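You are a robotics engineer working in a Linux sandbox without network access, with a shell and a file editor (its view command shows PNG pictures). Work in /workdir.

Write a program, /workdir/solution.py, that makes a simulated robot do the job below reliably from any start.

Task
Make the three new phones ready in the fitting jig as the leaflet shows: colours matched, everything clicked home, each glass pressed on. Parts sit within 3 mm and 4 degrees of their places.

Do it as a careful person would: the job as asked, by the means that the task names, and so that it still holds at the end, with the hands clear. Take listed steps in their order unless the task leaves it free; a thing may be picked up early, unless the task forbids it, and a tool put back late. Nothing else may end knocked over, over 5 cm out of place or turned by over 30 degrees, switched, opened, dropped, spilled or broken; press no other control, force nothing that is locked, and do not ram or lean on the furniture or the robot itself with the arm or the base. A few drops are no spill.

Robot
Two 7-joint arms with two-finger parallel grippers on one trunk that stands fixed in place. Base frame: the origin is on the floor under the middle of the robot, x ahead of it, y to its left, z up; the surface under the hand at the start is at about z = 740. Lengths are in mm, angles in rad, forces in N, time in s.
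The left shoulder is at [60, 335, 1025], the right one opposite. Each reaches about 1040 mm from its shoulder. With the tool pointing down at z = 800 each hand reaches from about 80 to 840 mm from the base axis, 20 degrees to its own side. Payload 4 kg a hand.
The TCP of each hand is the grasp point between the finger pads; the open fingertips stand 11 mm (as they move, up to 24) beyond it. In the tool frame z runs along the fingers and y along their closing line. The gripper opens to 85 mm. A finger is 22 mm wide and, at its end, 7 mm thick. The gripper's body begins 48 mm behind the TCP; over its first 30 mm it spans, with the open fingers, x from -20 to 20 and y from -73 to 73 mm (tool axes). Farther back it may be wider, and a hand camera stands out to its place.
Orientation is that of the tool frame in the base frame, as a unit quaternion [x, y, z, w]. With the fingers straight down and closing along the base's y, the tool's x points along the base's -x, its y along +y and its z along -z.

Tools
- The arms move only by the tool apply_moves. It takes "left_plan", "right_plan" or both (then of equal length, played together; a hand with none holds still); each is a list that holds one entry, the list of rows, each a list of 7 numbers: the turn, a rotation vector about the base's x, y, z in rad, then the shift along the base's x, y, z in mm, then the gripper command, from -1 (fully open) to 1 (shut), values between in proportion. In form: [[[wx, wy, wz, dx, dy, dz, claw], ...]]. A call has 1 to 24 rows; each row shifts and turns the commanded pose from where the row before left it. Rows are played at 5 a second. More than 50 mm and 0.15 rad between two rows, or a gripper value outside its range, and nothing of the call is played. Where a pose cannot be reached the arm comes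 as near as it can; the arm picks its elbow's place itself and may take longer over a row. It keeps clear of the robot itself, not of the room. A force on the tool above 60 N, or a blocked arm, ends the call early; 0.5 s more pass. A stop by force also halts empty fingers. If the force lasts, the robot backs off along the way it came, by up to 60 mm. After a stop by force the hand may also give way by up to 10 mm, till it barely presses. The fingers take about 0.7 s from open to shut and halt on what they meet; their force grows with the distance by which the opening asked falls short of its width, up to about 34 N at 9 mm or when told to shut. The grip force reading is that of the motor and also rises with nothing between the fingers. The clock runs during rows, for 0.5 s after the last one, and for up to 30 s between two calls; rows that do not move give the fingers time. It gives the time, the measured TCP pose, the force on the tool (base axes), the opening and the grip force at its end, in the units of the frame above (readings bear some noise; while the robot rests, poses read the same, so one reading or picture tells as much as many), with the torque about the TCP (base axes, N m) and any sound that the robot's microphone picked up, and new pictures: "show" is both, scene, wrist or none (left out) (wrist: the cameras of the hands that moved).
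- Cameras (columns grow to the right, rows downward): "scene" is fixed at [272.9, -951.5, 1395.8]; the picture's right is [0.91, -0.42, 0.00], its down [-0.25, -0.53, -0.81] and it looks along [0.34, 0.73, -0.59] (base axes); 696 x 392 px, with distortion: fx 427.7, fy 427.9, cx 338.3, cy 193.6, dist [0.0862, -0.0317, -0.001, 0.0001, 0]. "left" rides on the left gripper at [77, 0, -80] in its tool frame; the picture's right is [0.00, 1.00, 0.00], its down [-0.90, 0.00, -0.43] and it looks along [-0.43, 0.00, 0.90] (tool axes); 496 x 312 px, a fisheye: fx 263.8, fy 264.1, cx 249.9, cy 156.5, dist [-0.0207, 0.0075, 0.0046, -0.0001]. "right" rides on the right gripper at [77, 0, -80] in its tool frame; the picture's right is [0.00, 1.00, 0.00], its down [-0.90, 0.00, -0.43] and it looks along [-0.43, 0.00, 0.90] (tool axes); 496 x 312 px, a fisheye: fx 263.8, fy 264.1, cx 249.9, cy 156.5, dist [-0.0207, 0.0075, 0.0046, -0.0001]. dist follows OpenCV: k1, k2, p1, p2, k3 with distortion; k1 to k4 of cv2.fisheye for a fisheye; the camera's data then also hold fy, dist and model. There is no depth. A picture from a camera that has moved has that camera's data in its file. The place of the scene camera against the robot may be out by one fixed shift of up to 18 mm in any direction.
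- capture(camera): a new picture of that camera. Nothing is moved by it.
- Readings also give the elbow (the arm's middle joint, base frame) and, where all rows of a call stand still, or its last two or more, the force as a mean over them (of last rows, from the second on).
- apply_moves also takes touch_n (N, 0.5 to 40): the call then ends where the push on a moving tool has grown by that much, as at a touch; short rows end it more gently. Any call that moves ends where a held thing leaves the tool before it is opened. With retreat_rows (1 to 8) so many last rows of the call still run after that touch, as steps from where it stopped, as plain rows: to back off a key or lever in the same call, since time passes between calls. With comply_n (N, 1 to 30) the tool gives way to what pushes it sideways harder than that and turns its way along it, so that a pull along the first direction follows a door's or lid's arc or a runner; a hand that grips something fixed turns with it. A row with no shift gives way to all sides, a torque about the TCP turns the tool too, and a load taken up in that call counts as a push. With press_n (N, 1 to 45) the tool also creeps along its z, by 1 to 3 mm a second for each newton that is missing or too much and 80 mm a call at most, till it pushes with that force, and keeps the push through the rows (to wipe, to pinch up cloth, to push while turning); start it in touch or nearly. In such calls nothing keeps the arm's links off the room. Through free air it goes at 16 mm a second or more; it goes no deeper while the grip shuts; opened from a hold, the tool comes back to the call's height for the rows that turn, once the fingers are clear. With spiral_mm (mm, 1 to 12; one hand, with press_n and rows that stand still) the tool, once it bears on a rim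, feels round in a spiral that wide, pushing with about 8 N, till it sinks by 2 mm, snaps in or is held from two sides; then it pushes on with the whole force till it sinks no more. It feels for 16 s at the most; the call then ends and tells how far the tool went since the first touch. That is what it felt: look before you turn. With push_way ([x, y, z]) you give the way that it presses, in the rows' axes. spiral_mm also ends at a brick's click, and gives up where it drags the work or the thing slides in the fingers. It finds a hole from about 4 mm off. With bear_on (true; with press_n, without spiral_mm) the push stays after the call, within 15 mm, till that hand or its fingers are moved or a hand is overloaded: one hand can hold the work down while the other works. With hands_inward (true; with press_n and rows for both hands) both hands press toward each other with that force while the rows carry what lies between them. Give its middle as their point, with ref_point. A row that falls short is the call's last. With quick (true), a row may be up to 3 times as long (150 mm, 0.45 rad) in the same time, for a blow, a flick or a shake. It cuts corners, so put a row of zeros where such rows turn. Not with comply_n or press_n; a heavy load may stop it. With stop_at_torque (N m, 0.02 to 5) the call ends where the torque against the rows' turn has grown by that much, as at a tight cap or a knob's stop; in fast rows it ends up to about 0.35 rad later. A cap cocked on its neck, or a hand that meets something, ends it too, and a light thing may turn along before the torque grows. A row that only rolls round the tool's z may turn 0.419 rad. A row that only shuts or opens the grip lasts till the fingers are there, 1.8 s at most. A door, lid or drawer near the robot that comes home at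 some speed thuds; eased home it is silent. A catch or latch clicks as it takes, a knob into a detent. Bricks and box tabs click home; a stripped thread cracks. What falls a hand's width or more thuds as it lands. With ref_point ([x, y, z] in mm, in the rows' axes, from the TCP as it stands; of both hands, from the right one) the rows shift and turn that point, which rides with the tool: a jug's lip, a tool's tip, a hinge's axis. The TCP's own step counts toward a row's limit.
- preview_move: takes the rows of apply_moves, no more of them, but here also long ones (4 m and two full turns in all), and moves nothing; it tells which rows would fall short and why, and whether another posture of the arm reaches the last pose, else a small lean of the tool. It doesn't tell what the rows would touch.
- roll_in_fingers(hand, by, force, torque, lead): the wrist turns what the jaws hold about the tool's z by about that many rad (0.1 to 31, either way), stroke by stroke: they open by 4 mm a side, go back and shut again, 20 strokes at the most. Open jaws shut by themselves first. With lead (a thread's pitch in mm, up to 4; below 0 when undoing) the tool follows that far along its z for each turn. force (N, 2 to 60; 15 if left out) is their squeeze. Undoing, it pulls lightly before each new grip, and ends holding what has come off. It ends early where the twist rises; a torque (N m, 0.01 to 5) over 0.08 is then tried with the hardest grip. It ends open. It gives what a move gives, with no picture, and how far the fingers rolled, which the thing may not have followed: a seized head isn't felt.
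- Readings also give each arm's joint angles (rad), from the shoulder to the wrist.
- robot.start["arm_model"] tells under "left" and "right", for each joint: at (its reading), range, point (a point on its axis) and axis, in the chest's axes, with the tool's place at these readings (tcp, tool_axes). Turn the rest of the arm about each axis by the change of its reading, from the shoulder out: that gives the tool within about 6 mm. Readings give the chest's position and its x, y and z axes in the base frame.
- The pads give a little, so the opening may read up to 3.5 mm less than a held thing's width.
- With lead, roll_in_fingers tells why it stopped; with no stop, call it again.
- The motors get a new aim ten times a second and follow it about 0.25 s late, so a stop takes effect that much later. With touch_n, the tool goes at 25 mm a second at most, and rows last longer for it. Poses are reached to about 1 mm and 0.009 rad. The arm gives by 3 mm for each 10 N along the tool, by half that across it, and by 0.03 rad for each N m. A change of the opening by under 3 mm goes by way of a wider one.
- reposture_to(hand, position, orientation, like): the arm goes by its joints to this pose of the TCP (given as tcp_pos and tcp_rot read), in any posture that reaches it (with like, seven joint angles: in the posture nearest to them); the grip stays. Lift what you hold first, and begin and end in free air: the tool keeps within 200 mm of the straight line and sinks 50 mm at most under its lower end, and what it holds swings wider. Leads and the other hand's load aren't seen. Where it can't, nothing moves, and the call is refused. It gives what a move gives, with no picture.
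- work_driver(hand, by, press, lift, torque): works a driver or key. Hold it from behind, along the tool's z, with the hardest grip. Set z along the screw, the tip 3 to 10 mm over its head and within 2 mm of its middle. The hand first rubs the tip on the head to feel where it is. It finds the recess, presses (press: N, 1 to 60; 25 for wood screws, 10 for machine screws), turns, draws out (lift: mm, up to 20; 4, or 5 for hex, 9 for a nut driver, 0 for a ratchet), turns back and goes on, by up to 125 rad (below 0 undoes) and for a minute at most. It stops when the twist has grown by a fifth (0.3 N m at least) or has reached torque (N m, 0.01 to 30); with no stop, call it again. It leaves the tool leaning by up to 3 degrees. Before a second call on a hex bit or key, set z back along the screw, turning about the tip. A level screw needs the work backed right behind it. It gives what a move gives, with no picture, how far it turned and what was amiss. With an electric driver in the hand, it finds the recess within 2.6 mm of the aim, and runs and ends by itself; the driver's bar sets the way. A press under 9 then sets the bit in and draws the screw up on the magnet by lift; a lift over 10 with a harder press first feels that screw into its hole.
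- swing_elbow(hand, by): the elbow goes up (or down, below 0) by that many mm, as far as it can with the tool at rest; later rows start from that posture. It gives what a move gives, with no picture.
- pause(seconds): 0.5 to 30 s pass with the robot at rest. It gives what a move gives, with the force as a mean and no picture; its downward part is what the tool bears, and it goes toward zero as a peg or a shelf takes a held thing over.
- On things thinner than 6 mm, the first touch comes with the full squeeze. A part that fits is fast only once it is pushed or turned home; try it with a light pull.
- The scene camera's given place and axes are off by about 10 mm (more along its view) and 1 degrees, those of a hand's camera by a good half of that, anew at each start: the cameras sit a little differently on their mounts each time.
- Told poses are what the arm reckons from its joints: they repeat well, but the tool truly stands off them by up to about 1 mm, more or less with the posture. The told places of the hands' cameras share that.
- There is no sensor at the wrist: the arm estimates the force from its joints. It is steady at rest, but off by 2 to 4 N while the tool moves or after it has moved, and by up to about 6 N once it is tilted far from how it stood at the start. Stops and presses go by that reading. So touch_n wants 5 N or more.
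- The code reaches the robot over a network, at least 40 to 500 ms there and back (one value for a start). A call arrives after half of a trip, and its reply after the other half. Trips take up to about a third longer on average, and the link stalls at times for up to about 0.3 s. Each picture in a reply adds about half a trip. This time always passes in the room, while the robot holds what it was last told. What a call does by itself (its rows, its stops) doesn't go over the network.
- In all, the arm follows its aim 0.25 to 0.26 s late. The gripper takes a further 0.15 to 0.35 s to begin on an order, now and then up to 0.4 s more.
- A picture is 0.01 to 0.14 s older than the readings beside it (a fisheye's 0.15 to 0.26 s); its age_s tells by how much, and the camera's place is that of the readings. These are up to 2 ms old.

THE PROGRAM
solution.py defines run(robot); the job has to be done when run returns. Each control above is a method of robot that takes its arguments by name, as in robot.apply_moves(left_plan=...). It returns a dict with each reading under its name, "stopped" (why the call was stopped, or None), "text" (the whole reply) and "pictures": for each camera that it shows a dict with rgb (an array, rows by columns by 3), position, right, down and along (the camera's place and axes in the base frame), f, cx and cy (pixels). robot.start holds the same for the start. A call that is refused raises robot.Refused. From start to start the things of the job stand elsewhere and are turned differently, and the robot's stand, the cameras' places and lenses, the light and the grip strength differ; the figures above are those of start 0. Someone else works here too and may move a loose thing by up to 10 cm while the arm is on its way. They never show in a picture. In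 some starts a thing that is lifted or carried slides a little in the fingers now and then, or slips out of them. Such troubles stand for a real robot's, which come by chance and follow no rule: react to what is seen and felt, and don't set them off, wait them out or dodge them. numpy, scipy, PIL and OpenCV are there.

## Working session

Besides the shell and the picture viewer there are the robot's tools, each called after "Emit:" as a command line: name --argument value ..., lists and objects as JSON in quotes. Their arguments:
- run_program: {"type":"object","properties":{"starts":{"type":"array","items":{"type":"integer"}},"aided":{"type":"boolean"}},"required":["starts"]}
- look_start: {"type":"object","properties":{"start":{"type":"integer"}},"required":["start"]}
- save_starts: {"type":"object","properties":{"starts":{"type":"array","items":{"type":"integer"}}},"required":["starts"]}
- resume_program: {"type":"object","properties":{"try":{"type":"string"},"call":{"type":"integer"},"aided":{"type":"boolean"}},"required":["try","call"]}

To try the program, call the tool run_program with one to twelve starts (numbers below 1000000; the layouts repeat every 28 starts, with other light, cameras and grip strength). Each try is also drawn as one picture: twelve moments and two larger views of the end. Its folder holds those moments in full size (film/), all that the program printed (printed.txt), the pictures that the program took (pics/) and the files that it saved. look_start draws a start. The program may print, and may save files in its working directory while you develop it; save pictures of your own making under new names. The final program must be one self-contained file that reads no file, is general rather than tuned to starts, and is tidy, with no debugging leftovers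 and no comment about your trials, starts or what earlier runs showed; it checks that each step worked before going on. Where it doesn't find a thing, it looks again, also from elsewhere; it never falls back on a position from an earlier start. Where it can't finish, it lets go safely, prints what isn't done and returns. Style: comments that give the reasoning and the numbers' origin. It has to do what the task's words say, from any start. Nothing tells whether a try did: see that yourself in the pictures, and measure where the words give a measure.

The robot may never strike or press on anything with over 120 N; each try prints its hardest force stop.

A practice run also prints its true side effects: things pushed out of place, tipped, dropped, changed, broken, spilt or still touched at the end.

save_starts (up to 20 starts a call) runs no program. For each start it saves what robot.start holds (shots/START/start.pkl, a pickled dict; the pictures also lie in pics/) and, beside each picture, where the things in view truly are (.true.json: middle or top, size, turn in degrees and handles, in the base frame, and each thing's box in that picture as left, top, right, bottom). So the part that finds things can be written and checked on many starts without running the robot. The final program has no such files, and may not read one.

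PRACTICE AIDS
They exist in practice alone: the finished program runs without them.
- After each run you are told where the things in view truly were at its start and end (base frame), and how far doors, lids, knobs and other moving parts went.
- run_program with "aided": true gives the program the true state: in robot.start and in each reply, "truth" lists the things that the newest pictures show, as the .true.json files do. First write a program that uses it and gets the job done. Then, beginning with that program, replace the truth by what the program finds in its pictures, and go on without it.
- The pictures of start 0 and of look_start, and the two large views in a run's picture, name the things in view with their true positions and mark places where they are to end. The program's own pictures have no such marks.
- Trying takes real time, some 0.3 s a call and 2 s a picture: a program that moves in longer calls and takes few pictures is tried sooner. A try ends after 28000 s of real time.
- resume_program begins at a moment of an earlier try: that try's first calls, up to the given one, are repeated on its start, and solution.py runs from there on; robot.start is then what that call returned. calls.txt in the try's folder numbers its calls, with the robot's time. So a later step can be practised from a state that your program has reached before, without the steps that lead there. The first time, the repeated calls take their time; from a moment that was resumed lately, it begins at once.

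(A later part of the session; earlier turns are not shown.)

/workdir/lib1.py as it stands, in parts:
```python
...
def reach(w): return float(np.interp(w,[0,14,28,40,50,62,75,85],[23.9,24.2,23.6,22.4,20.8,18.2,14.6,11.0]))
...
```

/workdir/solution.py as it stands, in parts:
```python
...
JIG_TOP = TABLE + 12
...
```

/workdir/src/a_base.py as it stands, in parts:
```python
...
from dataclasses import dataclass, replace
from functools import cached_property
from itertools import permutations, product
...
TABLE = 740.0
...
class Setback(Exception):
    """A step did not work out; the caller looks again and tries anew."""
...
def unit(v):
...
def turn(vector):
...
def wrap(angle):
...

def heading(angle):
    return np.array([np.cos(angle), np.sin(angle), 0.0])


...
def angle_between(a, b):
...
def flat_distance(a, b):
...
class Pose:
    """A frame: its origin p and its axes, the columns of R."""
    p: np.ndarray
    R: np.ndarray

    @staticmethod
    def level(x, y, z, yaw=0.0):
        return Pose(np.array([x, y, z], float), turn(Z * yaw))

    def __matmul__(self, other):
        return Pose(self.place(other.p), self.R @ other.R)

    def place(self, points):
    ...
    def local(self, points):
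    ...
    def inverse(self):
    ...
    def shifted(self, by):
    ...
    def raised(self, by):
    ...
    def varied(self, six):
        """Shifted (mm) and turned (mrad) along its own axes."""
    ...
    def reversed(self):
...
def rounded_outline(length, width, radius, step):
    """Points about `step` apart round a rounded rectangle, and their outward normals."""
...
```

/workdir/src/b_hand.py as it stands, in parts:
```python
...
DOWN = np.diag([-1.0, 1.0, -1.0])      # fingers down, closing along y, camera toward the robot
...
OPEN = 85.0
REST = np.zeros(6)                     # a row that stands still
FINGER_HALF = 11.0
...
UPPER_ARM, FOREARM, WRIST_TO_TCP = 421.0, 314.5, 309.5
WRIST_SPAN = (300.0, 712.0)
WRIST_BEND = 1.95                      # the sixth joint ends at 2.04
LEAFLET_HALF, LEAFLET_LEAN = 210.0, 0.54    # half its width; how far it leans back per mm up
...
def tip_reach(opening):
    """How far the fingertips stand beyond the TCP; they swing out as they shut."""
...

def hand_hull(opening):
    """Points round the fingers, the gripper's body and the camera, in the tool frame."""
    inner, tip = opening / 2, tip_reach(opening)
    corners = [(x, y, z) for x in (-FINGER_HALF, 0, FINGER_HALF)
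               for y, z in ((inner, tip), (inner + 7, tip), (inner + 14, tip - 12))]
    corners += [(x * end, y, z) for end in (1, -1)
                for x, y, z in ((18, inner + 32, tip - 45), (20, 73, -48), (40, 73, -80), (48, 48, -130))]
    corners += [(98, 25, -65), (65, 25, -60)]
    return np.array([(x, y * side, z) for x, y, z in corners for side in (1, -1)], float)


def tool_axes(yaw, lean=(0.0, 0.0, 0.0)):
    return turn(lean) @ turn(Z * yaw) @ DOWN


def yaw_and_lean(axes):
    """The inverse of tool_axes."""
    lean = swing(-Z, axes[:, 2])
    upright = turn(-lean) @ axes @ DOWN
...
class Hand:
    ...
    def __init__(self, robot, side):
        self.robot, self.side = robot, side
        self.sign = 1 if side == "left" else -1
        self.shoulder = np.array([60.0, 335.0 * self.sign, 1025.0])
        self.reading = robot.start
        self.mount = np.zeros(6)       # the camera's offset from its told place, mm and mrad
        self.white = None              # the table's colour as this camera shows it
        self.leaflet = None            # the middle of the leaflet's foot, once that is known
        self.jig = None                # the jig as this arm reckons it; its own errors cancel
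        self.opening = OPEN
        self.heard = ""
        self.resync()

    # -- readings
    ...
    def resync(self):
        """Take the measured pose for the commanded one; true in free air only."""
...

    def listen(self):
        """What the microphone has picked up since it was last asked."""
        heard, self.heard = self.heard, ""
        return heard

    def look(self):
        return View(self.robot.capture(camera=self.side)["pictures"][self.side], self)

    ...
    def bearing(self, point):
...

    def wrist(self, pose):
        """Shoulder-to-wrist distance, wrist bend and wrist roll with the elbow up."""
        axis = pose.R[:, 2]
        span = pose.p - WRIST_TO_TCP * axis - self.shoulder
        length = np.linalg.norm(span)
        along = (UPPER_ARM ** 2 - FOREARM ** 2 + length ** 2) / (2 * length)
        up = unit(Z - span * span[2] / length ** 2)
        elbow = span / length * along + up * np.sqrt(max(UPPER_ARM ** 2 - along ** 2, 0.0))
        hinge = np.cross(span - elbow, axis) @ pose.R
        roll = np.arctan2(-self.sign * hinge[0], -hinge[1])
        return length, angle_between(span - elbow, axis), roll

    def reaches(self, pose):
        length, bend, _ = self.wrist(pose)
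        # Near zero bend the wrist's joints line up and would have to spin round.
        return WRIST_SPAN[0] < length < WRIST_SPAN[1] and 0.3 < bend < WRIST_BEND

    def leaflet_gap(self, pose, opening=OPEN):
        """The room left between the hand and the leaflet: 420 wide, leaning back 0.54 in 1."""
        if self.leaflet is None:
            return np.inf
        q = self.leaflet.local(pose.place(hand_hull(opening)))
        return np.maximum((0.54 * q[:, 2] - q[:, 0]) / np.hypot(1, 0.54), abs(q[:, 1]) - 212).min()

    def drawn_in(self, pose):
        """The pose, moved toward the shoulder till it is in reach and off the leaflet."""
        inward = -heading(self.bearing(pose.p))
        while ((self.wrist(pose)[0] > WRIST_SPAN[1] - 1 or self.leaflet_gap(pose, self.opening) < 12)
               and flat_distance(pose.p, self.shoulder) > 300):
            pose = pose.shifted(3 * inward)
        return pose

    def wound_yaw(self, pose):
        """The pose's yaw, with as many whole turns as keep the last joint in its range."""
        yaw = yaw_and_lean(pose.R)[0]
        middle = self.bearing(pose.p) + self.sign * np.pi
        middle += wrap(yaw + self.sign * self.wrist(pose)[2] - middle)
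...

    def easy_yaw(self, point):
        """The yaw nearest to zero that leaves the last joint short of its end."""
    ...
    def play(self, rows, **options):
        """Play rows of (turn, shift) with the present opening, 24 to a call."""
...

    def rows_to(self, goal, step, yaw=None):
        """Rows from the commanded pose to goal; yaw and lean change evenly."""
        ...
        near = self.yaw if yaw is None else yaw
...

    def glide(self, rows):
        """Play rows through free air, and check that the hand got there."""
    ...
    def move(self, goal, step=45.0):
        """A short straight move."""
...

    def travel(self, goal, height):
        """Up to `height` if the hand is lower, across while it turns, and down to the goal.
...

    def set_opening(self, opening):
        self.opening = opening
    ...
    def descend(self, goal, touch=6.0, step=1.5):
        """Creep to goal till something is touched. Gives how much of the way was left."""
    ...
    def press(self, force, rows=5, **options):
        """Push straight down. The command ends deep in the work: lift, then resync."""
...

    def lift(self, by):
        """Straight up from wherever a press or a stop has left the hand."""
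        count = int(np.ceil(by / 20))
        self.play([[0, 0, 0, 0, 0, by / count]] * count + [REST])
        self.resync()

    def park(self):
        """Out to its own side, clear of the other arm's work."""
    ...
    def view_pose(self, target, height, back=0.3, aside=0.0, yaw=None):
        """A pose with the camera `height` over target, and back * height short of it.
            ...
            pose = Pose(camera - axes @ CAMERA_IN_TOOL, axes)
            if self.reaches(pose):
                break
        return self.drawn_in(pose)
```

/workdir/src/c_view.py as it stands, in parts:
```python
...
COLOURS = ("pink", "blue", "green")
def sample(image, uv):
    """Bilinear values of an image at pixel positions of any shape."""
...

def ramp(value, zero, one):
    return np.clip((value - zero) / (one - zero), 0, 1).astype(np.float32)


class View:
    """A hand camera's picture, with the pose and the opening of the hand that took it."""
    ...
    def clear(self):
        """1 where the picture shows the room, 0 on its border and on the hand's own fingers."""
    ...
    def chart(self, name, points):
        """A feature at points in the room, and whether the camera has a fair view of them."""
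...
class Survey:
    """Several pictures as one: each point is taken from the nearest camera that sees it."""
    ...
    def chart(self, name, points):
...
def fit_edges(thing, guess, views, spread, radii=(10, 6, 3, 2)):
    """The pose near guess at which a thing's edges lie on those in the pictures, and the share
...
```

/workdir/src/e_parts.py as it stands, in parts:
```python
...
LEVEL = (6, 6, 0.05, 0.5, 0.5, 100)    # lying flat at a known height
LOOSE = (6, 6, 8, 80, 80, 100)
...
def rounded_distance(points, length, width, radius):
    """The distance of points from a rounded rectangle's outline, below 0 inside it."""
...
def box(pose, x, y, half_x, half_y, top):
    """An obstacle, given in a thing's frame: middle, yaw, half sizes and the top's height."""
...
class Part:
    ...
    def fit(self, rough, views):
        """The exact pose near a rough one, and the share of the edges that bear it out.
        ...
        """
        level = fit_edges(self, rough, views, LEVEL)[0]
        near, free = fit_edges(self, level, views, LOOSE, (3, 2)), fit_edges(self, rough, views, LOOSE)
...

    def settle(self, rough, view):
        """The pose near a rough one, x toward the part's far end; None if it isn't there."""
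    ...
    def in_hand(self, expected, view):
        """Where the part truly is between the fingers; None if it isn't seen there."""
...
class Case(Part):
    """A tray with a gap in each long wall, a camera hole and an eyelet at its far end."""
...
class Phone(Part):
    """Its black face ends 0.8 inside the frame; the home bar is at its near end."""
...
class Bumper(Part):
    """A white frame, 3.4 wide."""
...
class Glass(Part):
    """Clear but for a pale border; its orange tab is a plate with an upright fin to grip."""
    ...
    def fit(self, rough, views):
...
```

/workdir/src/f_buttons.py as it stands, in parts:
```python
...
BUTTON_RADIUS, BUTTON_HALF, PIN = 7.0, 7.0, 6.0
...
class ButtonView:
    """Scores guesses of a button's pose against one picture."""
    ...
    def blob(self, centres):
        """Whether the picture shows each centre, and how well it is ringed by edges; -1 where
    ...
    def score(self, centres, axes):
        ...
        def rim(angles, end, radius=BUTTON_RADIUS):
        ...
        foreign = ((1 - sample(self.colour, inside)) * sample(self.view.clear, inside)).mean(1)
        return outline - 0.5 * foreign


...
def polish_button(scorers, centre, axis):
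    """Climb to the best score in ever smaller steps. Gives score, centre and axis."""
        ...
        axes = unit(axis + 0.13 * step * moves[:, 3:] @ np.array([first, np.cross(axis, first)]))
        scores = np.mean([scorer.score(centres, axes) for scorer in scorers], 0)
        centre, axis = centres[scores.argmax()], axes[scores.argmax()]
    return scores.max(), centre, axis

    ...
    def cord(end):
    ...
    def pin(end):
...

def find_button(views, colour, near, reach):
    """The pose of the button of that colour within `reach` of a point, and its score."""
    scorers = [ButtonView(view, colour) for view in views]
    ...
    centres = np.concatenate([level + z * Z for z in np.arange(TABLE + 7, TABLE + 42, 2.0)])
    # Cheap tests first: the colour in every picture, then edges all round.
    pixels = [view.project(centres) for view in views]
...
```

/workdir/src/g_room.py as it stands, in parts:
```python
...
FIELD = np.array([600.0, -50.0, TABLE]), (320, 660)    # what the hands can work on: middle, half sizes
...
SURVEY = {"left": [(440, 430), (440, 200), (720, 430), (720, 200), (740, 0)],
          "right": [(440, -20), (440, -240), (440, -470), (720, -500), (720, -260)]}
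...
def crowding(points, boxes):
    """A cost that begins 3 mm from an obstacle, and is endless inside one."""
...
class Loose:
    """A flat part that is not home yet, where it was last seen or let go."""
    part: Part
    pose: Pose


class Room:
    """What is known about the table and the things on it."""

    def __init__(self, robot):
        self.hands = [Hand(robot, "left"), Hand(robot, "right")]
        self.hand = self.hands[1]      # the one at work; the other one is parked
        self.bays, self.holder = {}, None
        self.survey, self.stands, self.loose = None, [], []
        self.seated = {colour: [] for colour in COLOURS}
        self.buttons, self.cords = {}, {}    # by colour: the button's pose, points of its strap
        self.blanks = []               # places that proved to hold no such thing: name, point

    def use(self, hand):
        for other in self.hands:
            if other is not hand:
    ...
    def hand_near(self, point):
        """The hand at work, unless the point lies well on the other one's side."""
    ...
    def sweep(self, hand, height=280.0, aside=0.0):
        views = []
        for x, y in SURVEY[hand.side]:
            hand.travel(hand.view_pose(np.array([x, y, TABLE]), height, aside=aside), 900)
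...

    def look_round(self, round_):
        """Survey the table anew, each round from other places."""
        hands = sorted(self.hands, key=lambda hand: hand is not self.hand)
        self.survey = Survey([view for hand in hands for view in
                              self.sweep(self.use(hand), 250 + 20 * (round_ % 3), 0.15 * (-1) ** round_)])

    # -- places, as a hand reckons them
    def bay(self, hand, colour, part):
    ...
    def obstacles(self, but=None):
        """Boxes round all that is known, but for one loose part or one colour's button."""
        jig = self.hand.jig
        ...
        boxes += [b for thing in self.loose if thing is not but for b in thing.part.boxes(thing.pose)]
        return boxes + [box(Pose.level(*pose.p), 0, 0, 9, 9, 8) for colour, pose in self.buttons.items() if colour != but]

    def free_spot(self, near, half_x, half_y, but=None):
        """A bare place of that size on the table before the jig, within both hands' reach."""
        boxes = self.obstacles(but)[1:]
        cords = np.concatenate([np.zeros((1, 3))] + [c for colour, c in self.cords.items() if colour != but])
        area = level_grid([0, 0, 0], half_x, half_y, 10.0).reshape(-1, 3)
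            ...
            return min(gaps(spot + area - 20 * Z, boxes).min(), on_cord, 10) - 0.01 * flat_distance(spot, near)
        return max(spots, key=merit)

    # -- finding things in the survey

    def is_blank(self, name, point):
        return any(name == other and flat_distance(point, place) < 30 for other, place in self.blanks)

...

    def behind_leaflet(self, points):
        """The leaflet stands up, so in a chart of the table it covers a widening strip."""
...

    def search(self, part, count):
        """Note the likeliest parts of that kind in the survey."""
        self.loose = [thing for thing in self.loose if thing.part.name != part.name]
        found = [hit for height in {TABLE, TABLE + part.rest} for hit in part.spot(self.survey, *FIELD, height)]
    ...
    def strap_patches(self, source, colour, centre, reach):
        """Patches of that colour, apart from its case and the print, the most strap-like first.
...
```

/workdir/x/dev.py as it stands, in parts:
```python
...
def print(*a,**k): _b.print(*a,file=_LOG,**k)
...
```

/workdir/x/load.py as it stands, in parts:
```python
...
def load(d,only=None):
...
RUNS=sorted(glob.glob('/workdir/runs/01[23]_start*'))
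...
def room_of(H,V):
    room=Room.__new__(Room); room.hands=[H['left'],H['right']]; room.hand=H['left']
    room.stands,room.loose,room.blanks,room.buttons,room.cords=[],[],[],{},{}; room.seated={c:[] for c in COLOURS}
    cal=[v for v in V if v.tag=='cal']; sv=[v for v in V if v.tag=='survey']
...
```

```bash
cd /workdir && python3 - <<'E'
s=open('src/a_base.py').read()
s=s.replace('''    """A frame: its origin p and its axes, the columns of R."""''','''    """A frame: its origin p and its axes, the columns of R. Both may be arrays of many."""''')
s=s.replace('''        return Pose(self.place(other.p), self.R @ other.R)
''','''        return Pose((self.R @ other.p[..., None])[..., 0] + self.p, self.R @ other.R)

    def __getitem__(self, index):
        return Pose(self.p[index], self.R[index])
''')
open('src/a_base.py','w').write(s)

s=open('src/b_hand.py').read()
a=s.index('def hand_hull'); b=s.index('def tool_axes')
s=s[:a]+'''@cache
def hand_hull(opening):
    """Points round the fingers, the gripper's body, the wrist and the camera, in the tool frame."""
    inner, tip = opening / 2, tip_reach(opening)
    corners = [(x, y, z) for x in np.linspace(-FINGER_HALF, FINGER_HALF, 7)
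               for y, z in ((inner, tip), (inner + 3.5, tip), (inner + 7, tip), (inner + 14, tip - 12))]
    corners += [(x * end, y, z) for end in (1, -1)
                for x, y, z in ((18, inner + 32, tip - 45), (20, 73, -48), (40, 73, -80), (48, 48, -130), (50, 50, -220))]
    corners += [(98, 25, -65), (65, 25, -60)]
    return np.array([(x, y * side, z) for x, y, z in corners for side in (1, -1)], float)


def hand_sweep(opening, width):
    """The same for all the room that the fingers take up as they shut."""
    return np.concatenate([hand_hull(opening), hand_hull(width)])


'''+s[b:]
a=s.index('    def wrist(self'); b=s.index('    def drawn_in')
s=s[:a]+'''    def wrist(self, pose):
        """Shoulder-to-wrist distance, wrist bend and wrist roll with the elbow up."""
        axis = pose.R[..., 2]
        span = pose.p - WRIST_TO_TCP * axis - self.shoulder
        length = np.linalg.norm(span, axis=-1, keepdims=True)
        along = (UPPER_ARM ** 2 - FOREARM ** 2 + length ** 2) / (2 * length)
        up = unit(Z - span * span[..., 2:] / length ** 2)
        forearm = unit(span - span / length * along - up * np.sqrt(np.maximum(UPPER_ARM ** 2 - along ** 2, 0)))
        hinge = (np.cross(forearm, axis)[..., None, :] @ pose.R)[..., 0, :]
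        bend = np.arccos(np.clip((forearm * axis).sum(-1), -1, 1))
        return length[..., 0], bend, np.arctan2(-self.sign * hinge[..., 0], -hinge[..., 1])

    def strain(self, pose):
        """A cost that grows toward the arm's limits, and is endless out of its reach."""
        length, bend, roll = self.wrist(pose)
        # Near zero bend the wrist's joints line up and would have to spin round.
        fine = (WRIST_SPAN[0] < length) & (length < WRIST_SPAN[1]) & (0.3 < bend) & (bend < WRIST_BEND)
        cost = ramp(length, 690, 712) ** 2 + ramp(bend, 0.55, 0.3) ** 2 + 0.7 * ramp(abs(roll), 2.9, np.pi)
        return np.where(fine, 0.7 * cost, np.inf)

    def leaflet_gap(self, pose, opening):
        """The room left between the hand and the leaflet."""
        if self.leaflet is None:
            return np.inf
        x, y, z = self.leaflet.local(pose.place(hand_hull(opening))).T
        return np.maximum((LEAFLET_LEAN * z - x) / np.hypot(1, LEAFLET_LEAN), abs(y) - LEAFLET_HALF).min()

'''+s[b:]
s=s.replace("self.leaflet_gap(pose, self.opening) < 12)","self.leaflet_gap(pose, self.opening) < 10)")
a=s.index('    def rows_to'); b=s.index('    def glide')
s=s[:a]+'''    def way_to(self, goal, step, yaw=None):
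        """Poses from the commanded one to goal, and the last one's yaw; yaw and lean change evenly."""
        near = self.yaw if yaw is None else yaw
        yaw = near + wrap(yaw_and_lean(goal.R)[0] - near)
        lean_from, lean_to = yaw_and_lean(self.aim.R)[1], yaw_and_lean(goal.R)[1]
        turning = np.hypot(yaw - self.yaw, np.linalg.norm(lean_to - lean_from))
        count = int(np.ceil(max(np.linalg.norm(goal.p - self.aim.p) / step, turning / 0.125, 1)))
        return [Pose(self.aim.p + t * (goal.p - self.aim.p),
                     tool_axes(self.yaw + t * (yaw - self.yaw), lean_from + t * (lean_to - lean_from)))
                for t in np.arange(1, count + 1) / count], yaw

    def rows_to(self, goal, step, yaw=None):
        poses, self.yaw = self.way_to(goal, step, yaw)
        rows = [[*Rotation.from_matrix(after.R @ before.R.T).as_rotvec(), *(after.p - before.p)]
                for before, after in zip([self.aim] + poses, poses)]
        self.aim = goal
        return rows

'''+s[b:]
a=s.index('    def travel'); b=s.index('    def set_opening')
s=s[:a]+'''    def home_in(self, goal):
        """The same, and then once more to take up the 1 mm or so that the arm lags by."""
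        self.move(goal, 20.0)
        self.move(goal)

    def travel(self, goal, height):
        """Up to `height` if the hand is lower, across while it turns, and down to the goal.

        The arm follows 0.25 s late, so it rests for a row at each corner.
        """
        rows, yaw = [], self.wound_yaw(goal)
        if self.aim.p[2] < height - 5:
            rows += self.rows_to(self.drawn_in(self.aim.raised(height - self.aim.p[2])), 30) + [REST]
        above = self.drawn_in(goal.raised(height - goal.p[2])) if goal.p[2] < height - 5 else goal
        if min(self.leaflet_gap(pose, self.opening) for pose in self.way_to(above, 20, yaw)[0]) < 5:
            # Turning, the camera sweeps a circle of 100 mm; that is done well before the leaflet.
            for pose, its_yaw in ((self.aim, None), (above, yaw)):
                rows += self.rows_to(pose.shifted(X * min(self.leaflet.p[0] - 120 - pose.p[0], 0)), 45, its_yaw) + [REST]
        rows += self.rows_to(above, 45, yaw) + [REST]
        if above is not goal:
            rows += self.rows_to(goal, 30) + [REST]
        self.glide(rows)

'''+s[b:]
s=s.replace("            if self.reaches(pose):\n                break","            if self.strain(pose) < np.inf:\n                break")
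s=s.replace('''        self.heard = ""
        self.resync()''','''        self.heard = ""
        self.load = None               # what the fingers hold
        self.resync()''')
open('src/b_hand.py','w').write(s)
s=open('src/a_base.py').read()
s=s.replace("from functools import cached_property","from functools import cache, cached_property")
c=open('src/c_view.py').read()
r='''def ramp(value, zero, one):
    return np.clip((value - zero) / (one - zero), 0, 1).astype(np.float32)


'''
c=c.replace(r,''); open('src/c_view.py','w').write(c)
s=s.replace("def heading(angle):",r+"def heading(angle):")
open('src/a_base.py','w').write(s)

s=open('src/e_parts.py').read()
a=s.index("        level = fit_edges(self, rough, views, LEVEL)[0]"); b=s.index("    def settle(self")
s=s[:a]+'''        level, share = fit_edges(self, Pose.level(*rough.p, rough.yaw), views, LEVEL)
        if share > 0.8:
            return level, share
        free = fit_edges(self, rough, views, LOOSE)
        return free if free[1] > share + 0.15 else (level, share)

'''+s[b:]
open('src/e_parts.py','w').write(s)

s=open('src/f_buttons.py').read()
s=s.replace('''        return outline - 0.5 * foreign
''','''        outside = np.concatenate([rim(ring[:5] - np.pi / 2 + (end > 0) * np.pi, end, 9.5)[0] for end in (8.5, -8.5)], 1)
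        apart = ((1 - sample(self.colour, outside)) * sample(self.view.clear, outside)).mean(1)
        return outline - 0.5 * foreign + 0.12 * apart
''')
s=s.replace('''def find_button(views, colour, near, reach):
    """The pose of the button of that colour within `reach` of a point, and its score."""''','''def find_button(views, colour, near, reach, avoid=()):
    """The pose of the button of that colour within `reach` of a point, and its score.

    It is not looked for at the points in `avoid`, such as a case's eyelet, which looks alike.
    """''')
s=s.replace('''    # Cheap tests first''','''    for point in avoid:
        centres = centres[np.linalg.norm(centres - point, axis=1) > 9]
    # Cheap tests first''')
s=s.replace('''        scores = np.mean([scorer.score(centres, axes) for scorer in scorers], 0)
''','''        scores = np.mean([scorer.score(centres, axes) for scorer in scorers], 0)
        scores -= 0.05 * np.maximum(TABLE + BUTTON_RADIUS - 1 - centres[:, 2], 0)    # not into the table
''')
open('src/f_buttons.py','w').write(s)
E
cat > src/h_flat.py <<'E'


# ---------------------------------------------------------------- fitting the flat parts

CARRY = TABLE + 85                     # TCP height at which a part clears a tab that stands in the jig
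SLACK = 14.0                           # how much wider than a thing the fingers come down


@dataclass
class Hold:
    """A way to take a thing: the hand, its pose at the thing, and its pose in the thing's frame."""
    hand: Hand
    tool: Pose
    grip: Pose
    thing: object
    width: float

    @property
    def firm(self):
        """Whether the opening is the thing's width; the pads give by a few tenths."""
        return abs(self.hand.width - self.width) < min(2.5, 0.6 * self.width)


def plan_part(room, thing, goal_for):
    """The best Hold for taking a part to goal_for(hand) without a new grip, or None."""
    part, boxes = thing.part, room.obstacles(but=thing)
    sweep = hand_sweep(part.width + SLACK, part.width)
    pitches = np.arange(-part.steepest, part.steepest + 0.01, 0.07)
    best, hold = np.inf, None
    for way, spot, flip, pitch in product((thing.pose, thing.pose.reversed())[:1 + part.two_ways],
                                          part.spots, (0, np.pi), pitches):
        grip = part.grip(spot, flip, pitch)
        # Far out, the hand may also lean across the part, which the pads then set straight.
        for hand, roll in product(room.hands, (0, -0.07, 0.07, -0.14, 0.14)):
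            tool = way.varied([0, 0, 0.5 * part.width * abs(roll), 1000 * roll, 0, 0]) @ grip
            cost = ((pitch / 0.15) ** 2 + 60 * abs(roll) + 0.1 * flip + 0.5 * (hand is not room.hand)
                    + hand.strain(tool) + hand.strain(goal_for(hand) @ grip))
            if cost < best and hand.leaflet_gap(tool, OPEN) > 5:
                cost += min(crowding(tool.place(sweep), boxes), 10)
                if cost < best:
                    best, hold = cost, Hold(hand, tool, grip, thing, part.width)
    return hold


def find_again(room, thing, view):
    """Bring a part's pose up to date; someone may have moved it by 10 cm. False if it is gone."""
    part = thing.part

    def guesses():
        yield thing.pose
        heights = {TABLE, TABLE + part.rest, JIG_TOP + part.seat}
        hits = [hit for height in heights for hit in part.spot(view, thing.pose.p, (120, 120), height)]
        yield from (rough for _, rough in sorted(hits, key=lambda hit: -hit[0])[:10])

    for rough in guesses():
        pose = part.settle(rough, view)
        if pose is not None and not room.is_other(thing, pose):
            thing.pose = pose
            return True
    return False


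def look_for(room, thing, hold):
    """Look at a part from over its grip, and failing that from higher up."""
    hand = room.use(hold.hand) if hold else room.hand_near(thing.pose.p)
    hand.set_opening(OPEN)
    poses = [hand.view_pose(thing.pose.p, height, back) for height, back in ((190, 0.3), (280, 0.4))]
    for pose in [hand.drawn_in(hold.tool.raised(70))] * bool(hold) + poses:
        hand.travel(pose, CARRY)
        if find_again(room, thing, hand.look()):
            return
    room.loose.remove(thing)
    room.blanks.append((thing.part.name, thing.pose.p))
    raise Setback(f"the {thing.part.name} is not where it was")


def take_part(room, thing, goal_for):
    """Grip a part and lift it. Gives the Hold, or None if no hand can take it to that goal."""
    part = thing.part
    look_for(room, thing, plan_part(room, thing, goal_for))
    hold = plan_part(room, thing, goal_for)
    if hold is None:
        return None
    hand = room.use(hold.hand)
    hand.set_opening(max(part.width + SLACK, 30))
    hand.travel(hold.tool.raised(part.size[2] + 4), CARRY)
    # A last look from just above: it is the most exact, and shows if the part has been moved.
    pose, share = part.fit(thing.pose, [hand.look()])
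    if part.two_ways and pose.R[:, 0] @ thing.pose.R[:, 0] < 0:
        pose = pose.reversed()
    change = pose @ thing.pose.inverse()
    if share < 0.5 or np.linalg.norm(pose.p - thing.pose.p) > 8 or abs(change.yaw) > 0.15:
        raise Setback(f"the {part.name} has moved")
    thing.pose, hold.tool = pose, change @ hold.tool
    hand.move(hold.tool.raised(part.size[2] + 2))
    if hand.descend(hold.tool, touch=7, step=3.0) > 2.5:
        raise Setback(f"the fingers met something over the {part.name}")
    hand.set_opening(part.squeeze)
    if not hold.firm:
        raise Setback(f"the fingers missed the {part.name}")
    hand.load = hold
    hand.lift(6)
    # Where it overlaps another part, it is drawn away from that, so as not to turn it over.
    away = sum((unit((pose.p - other.pose.p) * [1, 1, 0]) for other in room.loose
                if other is not thing and other.overlaps(thing)), np.zeros(3))
    if away.any():
        hand.move(hand.drawn_in(hand.aim.shifted(40 * unit(away) + 8 * Z)), 10.0)
    return hold


def lower_part(hold, goal):
    """Bring the held part down at goal till it touches. Gives the tool's pose for it to be there."""
    hand, part = hold.hand, hold.thing.part
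    hand.travel((goal @ hold.grip).raised(16), CARRY)
    # It may have slid in the fingers on the way.
    pose = part.in_hand(hand.pose @ hold.grip.inverse(), hand.look())
    if not hold.firm:
        raise Setback(f"the {part.name} has slipped out")
    if pose is not None:
        hold.grip = pose.inverse() @ hand.pose
    tool = goal @ hold.grip
    hand.home_in(tool.raised(8))       # the rims that it goes between are up to 6 high
    hand.descend(tool.raised(-2), touch=5, step=1.2)
    return tool


def let_go(hold):
    """Open the fingers and rise. Notes where the thing was left."""
    hand = hold.hand
    hand.ease_off()
    hold.thing.pose = hand.pose @ hold.grip.inverse()
    hand.set_opening(hold.width + SLACK)
    hand.load = None
    hand.lift(45)


def put_aside(room, hold):
    """Lay the held part on the table before the jig, where either hand can grip it anew."""
    lower_part(hold, room.spare_place(hold.thing))
    let_go(hold)


def lies_at(hand, thing, goal):
    """Look at a part that was just let go. Gives how far it is off its goal: along the table
    (at its ends), and in height; or None if it isn't to be seen there."""
    pose, share = thing.part.fit(goal, [hand.look()])
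    if share < 0.5:
        return None
    thing.pose = pose
    ends = np.array([[-50, 0, 0], [50, 0, 0]]) * np.sign(pose.R[:, 0] @ goal.R[:, 0])
    miss = pose.place(ends) - goal.place(abs(ends) * [[-1], [1]])
    return np.linalg.norm(miss[:, :2], axis=1).max(), miss[:, 2].max()


def push_on(hand, point, opening, force):
    """Push down on a point with the tips of the empty fingers."""
    hand.set_opening(opening)
    for lean in np.arange(0, 0.5, 0.04):
        axes = tool_axes(np.pi * (hand.easy_yaw(point) != 0) * hand.sign, -lean * Y)
        tool = Pose(point + FINGER_HALF * np.sin(lean) * Z - tip_reach(opening) * axes[:, 2], axes)
        if hand.strain(tool) < np.inf:
            break
    hand.travel(tool.raised(6), CARRY)
    hand.descend(tool.raised(-2))
    hand.press(force)
    hand.lift(45)


def seat_part(room, thing, colour):
    """Take a part to a bay and press it home; a Setback if it isn't."""
    part = thing.part
    hold = take_part(room, thing, lambda hand: room.bay(hand, colour, part))
    if hold is None:
        hold = take_part(room, thing, lambda hand: room.spare_place(thing))
        if hold is not None:
            put_aside(room, hold)
        raise Setback(f"no hand can take the {part.name} to its bay in one go")
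    hand, goal = hold.hand, room.bay(hold.hand, colour, part)
    hand.listen()
    tool = lower_part(hold, goal)
    hand.press(part.push)
    if not hand.has_heard(part.sound) and hand.pose.p[2] > tool.p[2] + 1.5:
        hand.press(part.push, spiral_mm=3)
    let_go(hold)
    miss = lies_at(hand, thing, goal)
    for x, opening in part.presses:
        if hand.has_heard(part.sound) or miss is None or miss[0] > 4 or (not part.sound and miss[1] < 2):
            break
        top = 1.7 if isinstance(part, Glass) else part.size[2]
        push_on(hand, goal.place([x, 0, top]), opening, part.push)
        hand.set_opening(OPEN)
        miss = lies_at(hand, thing, goal)
    if part.sound and not hand.has_heard(part.sound):
        raise Setback(f"the {part.name} did not click home")
    if (miss is None and not part.sound) or (miss is not None and (miss[0] > 3.5 or miss[1] > 3.5)):
        raise Setback(f"the {part.name} does not lie right")
    room.loose.remove(thing)
    room.seated[colour].append(part)


def fit_part(room, part, colour):
    """One try at fitting a part of that kind in a bay."""
    def known():
        return [thing for thing in room.loose if thing.part.name == part.name]

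    if not known():
        room.look_round()
        room.search(part)
    if not known():
        raise Setback(f"no {part.name} is to be seen")
    goal = room.bay(room.hand, colour, part)
    # First one that lies in the bay's way; of two that overlap, the one that lies askew is on top.
    seat_part(room, max(known(), key=lambda thing: (
        thing.overlaps(Loose(part, goal)),
        any(thing.overlaps(other) for other in known() if other is not thing) * abs(np.sin(thing.pose.yaw - goal.yaw)),
        -flat_distance(thing.pose.p, goal.p))), colour)
E
cat > src/i_straps.py <<'E'


# ---------------------------------------------------------------- the straps
# The straps lie anywhere, also in the cases and on the jig, and their buttons may be tipped
# over. So each button is first stood in the strap holder behind its bay, strap away from the
# jig. That clears the way, and leaves a short move to the eyelet for the leaflet's last step.

BUTTON_WIDTH = 2 * BUTTON_RADIUS
BITE = 3.5                             # the grip's middle: this far under the top, and inside the tips
CORD_ROOT = np.array([(x, y, -3.0) for x in (8, 12) for y in (-3.5, 3.5)])
STRAP_ASIDE = 0.9                      # within this of straight ahead, a strap misses the jig and the next hole


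def button_grips(button):
    """All ways to grip a button's top, as poses of the tool in its frame, and their costs."""
    level = np.cross(button.R[:, 2], Z) @ button.R     # the closing line that is level comes first
    spins = np.arctan2(-level[0], level[1]) + np.arange(24) * np.pi / 12
    spin, pitch, along = np.array(list(product(spins, np.arange(-14, 15) * 0.13, (-6.5, -4, 0, 4, 6.5)))).T
    axes = turn(spin[:, None] * Z) @ turn(pitch[:, None] * Y) @ DOWN
    tip = tip_reach(BUTTON_WIDTH)
    grips = Pose((BUTTON_HALF - BITE) * Z - axes[..., 0] * along[:, None] - axes[..., 2] * (tip - BITE), axes)
    x, y, z = ((CORD_ROOT - grips.p[:, None]) @ axes).transpose(2, 0, 1)
    on_cord = np.minimum(np.minimum(FINGER_HALF + 3 - abs(x), tip + 3 - z), abs(y) - 5).max(1).clip(0)
    lowest = grips.p[:, 2] + tip * axes[:, 2, 2] - FINGER_HALF * abs(axes[:, 2, 0])
    keep = lowest > 2.5 - BUTTON_HALF  # the fingers stay over whatever the button is set on
    return grips[keep], (0.5 * on_cord ** 2 + 0.5 * (along / 6.5) ** 2)[keep]


def stances(headings, tilts):
    """A button's axes for all these ways of its strap and of leaning; with heading and lean."""
    leans = [tilt * heading(k * np.pi / 4) for tilt in tilts for k in range(8 if tilt else 1)]
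    way, lean = map(np.array, zip(*product(headings, leans)))
    return turn(lean) @ turn(way[:, None] * Z), way, np.linalg.norm(lean, axis=1)


def pinned(mouth, axes, tilt):
    """Poses of a button with its pin in a hole; leaning, its rim keeps it a little higher."""
    return Pose(mouth + (BUTTON_RADIUS * np.sin(tilt) - 4)[:, None] * Z + (BUTTON_HALF + 4) * axes[..., 2], axes)


def in_holder(room, hand, colour):
    """Poses for a button in the holder, and their costs. A pin 0.3 askew still goes in."""
    axes, way, tilt = stances(wrap(np.arange(24) * np.pi / 12), (0, 0.14, 0.3))
    # With its strap the wrong way it takes a second go to turn it.
    cost = np.where(abs(way) < STRAP_ASIDE - 0.2, (way / 0.6) ** 2, 6) + (tilt / 0.14) ** 2
    return pinned(room.hole(hand, colour), axes, tilt), cost


def in_eyelet(room, hand, colour):
    axes, way, tilt = stances(np.arange(-4, 5) * np.pi / 12, (0, 0.06))
    return pinned(room.eyelet(hand, colour) + Z, axes, tilt), (way / 0.6) ** 2 + (tilt / 0.04) ** 2


def on_table(spot):
    """Poses for a button on the table: as upright as may be, else with its top toward the robot."""
    axes, way, tilt = stances(wrap(np.arange(24) * np.pi / 12), (0, 0.4, 0.75, 1.1, np.pi / 2))
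    height = BUTTON_HALF * np.cos(tilt) + np.maximum(PIN * np.cos(tilt), BUTTON_RADIUS * np.sin(tilt))
    return Pose(spot + height[:, None] * Z, axes), 4 * tilt ** 2 + 2 * axes[:, 0, 2] + 0.1 * abs(way)


def plan_button(room, colour, goals_for):
    """The best Hold for taking a button to one of goals_for(hand), and that goal; or None."""
    strap = room.straps[colour]
    boxes, sweep = room.obstacles(but=strap), hand_sweep(BUTTON_WIDTH + SLACK, BUTTON_WIDTH)
    grips, grip_cost = button_grips(strap.pose)
    best, plan = np.inf, None

    def burden(hand, tools):
        """The hand's lean counts against a pose; past 0.8 the gripper's body nears the table."""
        lean = np.arccos(np.clip(-tools.R[..., 2, 2], -1, 1))
        return np.where(lean < 0.8, (lean / 0.4) ** 2, np.inf) + hand.strain(tools)

    def blocked(hand, tool):
        return crowding(tool.place(sweep), boxes) + (np.inf if hand.leaflet_gap(tool, 30.0) < 5 else 0)

    for hand in room.hands:
        tools = strap.pose @ grips
        taking = grip_cost + burden(hand, tools) + 0.5 * (hand is not room.hand)
        for k in np.flatnonzero(taking < np.inf):
            taking[k] += blocked(hand, tools[k])
        kept = np.argsort(taking)[:min(300, (taking < np.inf).sum())]
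        goals, goal_cost = goals_for(hand)
        ends = goals[None] @ grips[kept, None]
        total = taking[kept, None] + goal_cost + burden(hand, ends)
        for k, g in zip(*np.unravel_index(np.argsort(total, axis=None)[:3000], total.shape)):
            if total[k, g] >= best:
                break
            cost = total[k, g] + blocked(hand, ends[k, g])
            if cost < best:
                best, plan = cost, (Hold(hand, tools[kept[k]], grips[kept[k]], strap, BUTTON_WIDTH), goals[g])
    return plan


def button_hints(room, colour):
    """Places to look for a button, from the likeliest to a new survey of the table."""
    strap = room.straps[colour]
    if strap.pose is not None:
        yield strap.pose.p
        hand = room.hand
        hand.travel(hand.view_pose(strap.pose.p, 270, 0.35), CARRY)
        yield from (thickest for thickest, _ in room.strap_patches(hand.look(), colour, strap.pose.p, (170, 170))[:2])
        room.look_round()
    patches = [thickest for thickest, _ in room.strap_patches(room.survey, colour, *FIELD)]
    # In or on the case of its own colour, a strap hardly shows in the survey.
    cases = [thing.pose.p for thing in room.loose if thing.part.feature == colour]
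    yield from patches[:1] + cases + patches[1:4]
    room.look_round()
    yield from (thickest for thickest, _ in room.strap_patches(room.survey, colour, *FIELD)[:3])


def views_round(hand, point):
    """Three close pictures, far enough apart to tell height and lean."""
    hand.set_opening(OPEN)
    views = []
    for back, aside in ((0.35, 0.45), (0.35, -0.45), (0.05, 0.0)):
        hand.travel(hand.view_pose(np.array([*point[:2], TABLE + 12]), 145, back, aside), 800 if views else CARRY)
        views.append(hand.look())
    return views


def locate_button(room, colour):
    """Find a strap's button and its cord in close pictures."""
    strap = room.straps[colour]
    for near in button_hints(room, colour):
        for _ in range(2):
            views = views_round(room.hand_near(near), near)
            avoid = [place for name, place in room.blanks if name == strap.name]
            for case in [thing for thing in room.loose if thing.part.feature == colour]:
                if flat_distance(case.pose.p, near) < 200:
                    find_again(room, case, views[2])
                avoid.append(case.pose.place(Case.EYELET - 3 * Z))
            pose, score = find_button(views, colour, near, 75, avoid + [room.eyelet(room.hand, colour) - 5 * Z])
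            if score < 0.33:
                break
            if flat_distance(pose.p, near) < 40:
                strap.pose, strap.views = pose, views
                patches = room.strap_patches(Survey(views), colour, pose.p, (100, 100))
                strap.cord = np.concatenate([pose.p[None], *(points for _, points in patches[:2])])
                return
            near = pose.p              # at the pictures' edge: look at it squarely
    raise Setback(f"the {strap.name} was not found")


def take_button(room, hold):
    """Grip a button and lift it just clear."""
    hand, strap = room.use(hold.hand), hold.thing
    hand.set_opening(BUTTON_WIDTH + SLACK)
    hand.travel(hold.tool.raised(18), CARRY)
    # A last look from just above shows whether it has been moved.
    scorer = ButtonView(hand.look(), strap.colour)
    score, centre, _ = polish_button([scorer], strap.pose.p, strap.pose.R[:, 2])
    if scorer.blob(strap.pose.p[None])[0][0] and score < 0.2:
        raise Setback(f"the {strap.name} has moved")
    hand.move(hold.tool.raised(14))
    if hand.descend(hold.tool, touch=6, step=2.0) > 2.5:
        raise Setback(f"the fingers met something over the {strap.name}")
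    hand.set_opening(0.0)
    if not hold.firm:
        raise Setback(f"the fingers missed the {strap.name}")
    hand.load = hold
    hand.lift(14)


def carry_button(hold, goal):
    """High enough for the 75 mm strap to hang free; then down beyond the goal and back to it,
    so that the strap is drawn out behind the button and not under its pin."""
    hand, tool = hold.hand, goal @ hold.grip
    beyond = tool.shifted(45 * heading(goal.yaw) + 30 * Z)
    hand.travel(hand.leaning_out(beyond), TABLE + 135)
    hand.move(tool.raised(20), 12.0)


def set_button(hold, goal, push=0.0):
    """Lower the pin into its hole, feeling for it if it lands on the rim, and push it home."""
    hand, tool = hold.hand, goal @ hold.grip
    hand.home_in(tool.raised(9))
    if hand.descend(tool.raised(-2), touch=5, step=1.0) > 5:
        hand.press(9, spiral_mm=5)
    if push:
        hand.press(push)
    let_go(hold)


def lay_button_aside(room, hold, goal):
    carry_button(hold, goal)
    hold.hand.descend((goal @ hold.grip).raised(-1), touch=5)
    let_go(hold)


def is_parked(room, colour):
    """Whether a button stands in its hole with its strap clear of the jig's bays and eyelets."""
    strap = room.straps[colour]
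    return (flat_distance(strap.pose.place(-11 * Z), room.hole(room.hand, colour)) < 4 and strap.pose.tilt < 0.4
            and abs(strap.pose.yaw) < STRAP_ASIDE + 0.5
            and (room.hand.jig.local(strap.cord)[:, 0] < 82).sum() < 4)


def hole_is_free(room, colour):
    hole = room.hole(room.hand, colour)
    return all(flat_distance(strap.cord, hole).min() > 18 for strap in room.straps.values() if strap.colour != colour)


def park_strap(room, colour):
    """Stand a button in the holder. It takes a stop on the table if it lies flat, if it is out
    of one hand's reach, or if another strap covers its hole; then False says to come back."""
    for _ in range(4):
        locate_button(room, colour)
        if is_parked(room, colour):
            return True
        free = hole_is_free(room, colour)
        plan = plan_button(room, colour, lambda hand: in_holder(room, hand, colour)) if free else None
        if plan:
            take_button(room, plan[0])
            carry_button(*plan)
            set_button(*plan)
            continue
        strap = room.straps[colour]
        spot = room.free_spot(room.hole(room.hand, colour) * [0, 1, 1] + 440 * X, 50, 50, but=strap)
        plan = plan_button(room, colour, lambda hand: on_table(spot))
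        if plan is None:
            raise Setback(f"the {strap.name} cannot be gripped where it lies")
        take_button(room, plan[0])
        lay_button_aside(room, *plan)
        strap.cord = strap.pose.place([[x, 0, 0] for x in range(0, 80, 10)])
        if not free:
            return False
    raise Setback(f"the {colour} strap would not stand in the holder")


def is_pinned(room, colour):
    """Whether a button stands in its case's eyelet."""
    pose, eyelet = room.straps[colour].pose, room.eyelet(room.hand, colour)
    return flat_distance(pose.place(-11 * Z), eyelet) < 3.5 and pose.p[2] < eyelet[2] + BUTTON_HALF + 5


def pin_strap(room, colour):
    """One try at pinning a strap's button into its case's eyelet."""
    strap = room.straps[colour]
    locate_button(room, colour)
    if not is_pinned(room, colour):
        plan = plan_button(room, colour, lambda hand: in_eyelet(room, hand, colour))
        if plan is None:
            park_strap(room, colour)
            raise Setback(f"the {strap.name} had to be set upright first")
        hold, goal = plan
        take_button(room, hold)
        if flat_distance(strap.pose.p, goal.p) > 90:
            carry_button(hold, goal)
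        else:
            hold.hand.travel((goal @ hold.grip).raised(20), (goal @ hold.grip).p[2] + 20)
        hold.hand.listen()
        set_button(hold, goal, push=13.0)              # it snaps at about 5 N
        strap.clicked = hold.hand.has_heard("snap")
        locate_button(room, colour)
    if is_pinned(room, colour) and not strap.clicked:
        room.hand.listen()
        push_on(room.hand, room.eyelet(room.hand, colour) + [4, 0, 2 * BUTTON_HALF + 1], 0.0, 15.0)
        strap.clicked = room.hand.has_heard("snap")
    if not (is_pinned(room, colour) and strap.clicked):
        raise Setback(f"the {strap.name} did not click home")
E
cat > src/j_job.py <<'E'


# ---------------------------------------------------------------- the job

def recover(room):
    """After a setback: rise, lay down what is still held, and note where it is."""
    hand = room.hand
    hold = hand.load
    if hold is None:
        if hand.opening < 60:
            hand.set_opening(min(max(hand.width, hand.opening) + 8, OPEN))
        hand.lift(30)
    elif not hold.firm:
        let_go(hold)
        pose = hold.thing.pose
        hold.thing.pose = Pose.level(*pose.p[:2], TABLE, pose.yaw)
    else:
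        hand.lift(20)
        if isinstance(hold.thing, Loose):
            put_aside(room, hold)
        else:
            spot = room.free_spot(hand.aim.p, 50, 50, but=hold.thing)
            pose = hand.aim @ hold.grip.inverse()
            lay_button_aside(room, hold, Pose(spot + 11 * Z, pose.R))


def persist(room, tries, step, *arguments):
    """Try a step till it works. Gives its result, or None when it is given up."""
    setbacks = (Setback, room.hand.robot.Refused)
    for _ in range(tries):
        try:
            return step(room, *arguments) is not False
        except setbacks as why:
            print(f"Setback: {why}.")
        for _ in range(3):
            try:
                recover(room)
                break
            except setbacks as why:
                print(f"Setback while letting go: {why}.")
    return None


def clear_straps(room):
    """Stand all buttons in the holder: first those whose hole is free, and of those the nearest."""
    waiting = list(COLOURS)
    for _ in range(8):
        if waiting:
            colour = min(waiting, key=lambda colour: (
                not hole_is_free(room, colour), flat_distance(room.straps[colour].cord, room.hole(room.hand, colour)).min()))
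            if persist(room, 5, park_strap, colour) is not False:
                waiting.remove(colour)


def assemble(room, undone):
    """The leaflet's steps in their order, each for all three bays."""
    layers = [[Case(colour) for colour in COLOURS], [Phone()] * 3, [Bumper()] * 3, [Glass()] * 3]
    for part in layers[0] + [layer[0] for layer in layers[1:]]:
        room.search(part)
    room.note_straps()
    clear_straps(room)
    for level, layer in enumerate(layers):
        for colour, part in zip(COLOURS, layer):
            if len(room.seated[colour]) == level and persist(room, 8, fit_part, part, colour):
                undone.remove((colour, part.name))
    for colour in COLOURS:
        if room.seated[colour] and persist(room, 6, pin_strap, colour):
            undone.remove((colour, "strap"))


def run(robot):
    room = Room(robot)
    undone = [(colour, name) for colour in COLOURS for name in (f"{colour} case", "phone", "bumper", "glass", "strap")]
    if persist(room, 3, Room.learn):
        assemble(room, undone)
    persist(room, 3, Room.withdraw)
    for colour, name in undone:
        print(f"Not done: the {name} in the {colour} bay.")
    if not undone:
        print("All three phones are ready.")
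E
python3 - <<'E'
s=open('/workdir/src/g_room.py').read()
s=s.replace('''    part: Part
    pose: Pose

''','''    part: Part
    pose: Pose

    def overlaps(self, other):
        outline = self.pose.place(rounded_outline(*self.part.size[:2], self.part.size[3], 6.0)[0])
        return (rounded_distance(other.pose.local(outline), *other.part.size[:2], other.part.size[3]).min() < 0
                or flat_distance(self.pose.p, other.pose.p) < 20)


class Strap:
    """A strap as it was last seen: its button's pose, and points along its cord."""

    def __init__(self, colour):
        self.colour, self.name = colour, f"{colour} strap's button"
        self.pose, self.cord = None, np.zeros((1, 3))
        self.clicked = False

''')
s=s.replace('''        self.buttons, self.cords = {}, {}    # by colour: the button's pose, points of its strap
''','''        self.straps = {colour: Strap(colour) for colour in COLOURS}
        self.rounds = 0                # how often the table has been surveyed anew
''')
s=s.replace('''    def look_round(self, round_):
        """Survey the table anew, each round from other places."""
        hands = sorted(self.hands, key=lambda hand: hand is not self.hand)
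        self.survey = Survey([view for hand in hands for view in
                              self.sweep(self.use(hand), 250 + 20 * (round_ % 3), 0.15 * (-1) ** round_)])
''','''    def look_round(self):
        """Survey the table anew, each time from other places."""
        self.rounds += 1
        height, aside = 240 + 20 * (self.rounds % 3), 0.15 * (-1) ** self.rounds
        hands = sorted(self.hands, key=lambda hand: hand is not self.hand)
        self.survey = Survey([view for hand in hands for view in self.sweep(self.use(hand), height, aside)])

    def withdraw(self):
        for hand in self.hands:
            hand.park()
''')
s=s.replace("        views = []\n        for x, y in SURVEY","        hand.set_opening(OPEN)\n        views = []\n        for x, y in SURVEY")
s=s.replace('''but for one loose part or one colour's button."""''','''but for one loose part or strap."""''')
s=s.replace('''        return boxes + [box(Pose.level(*pose.p), 0, 0, 9, 9, 8) for colour, pose in self.buttons.items() if colour != but]
''','''        return boxes + [box(Pose.level(*strap.pose.p), 0, 0, 8, 8, 8)
                        for strap in self.straps.values() if strap is not but and strap.pose is not None]
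''')
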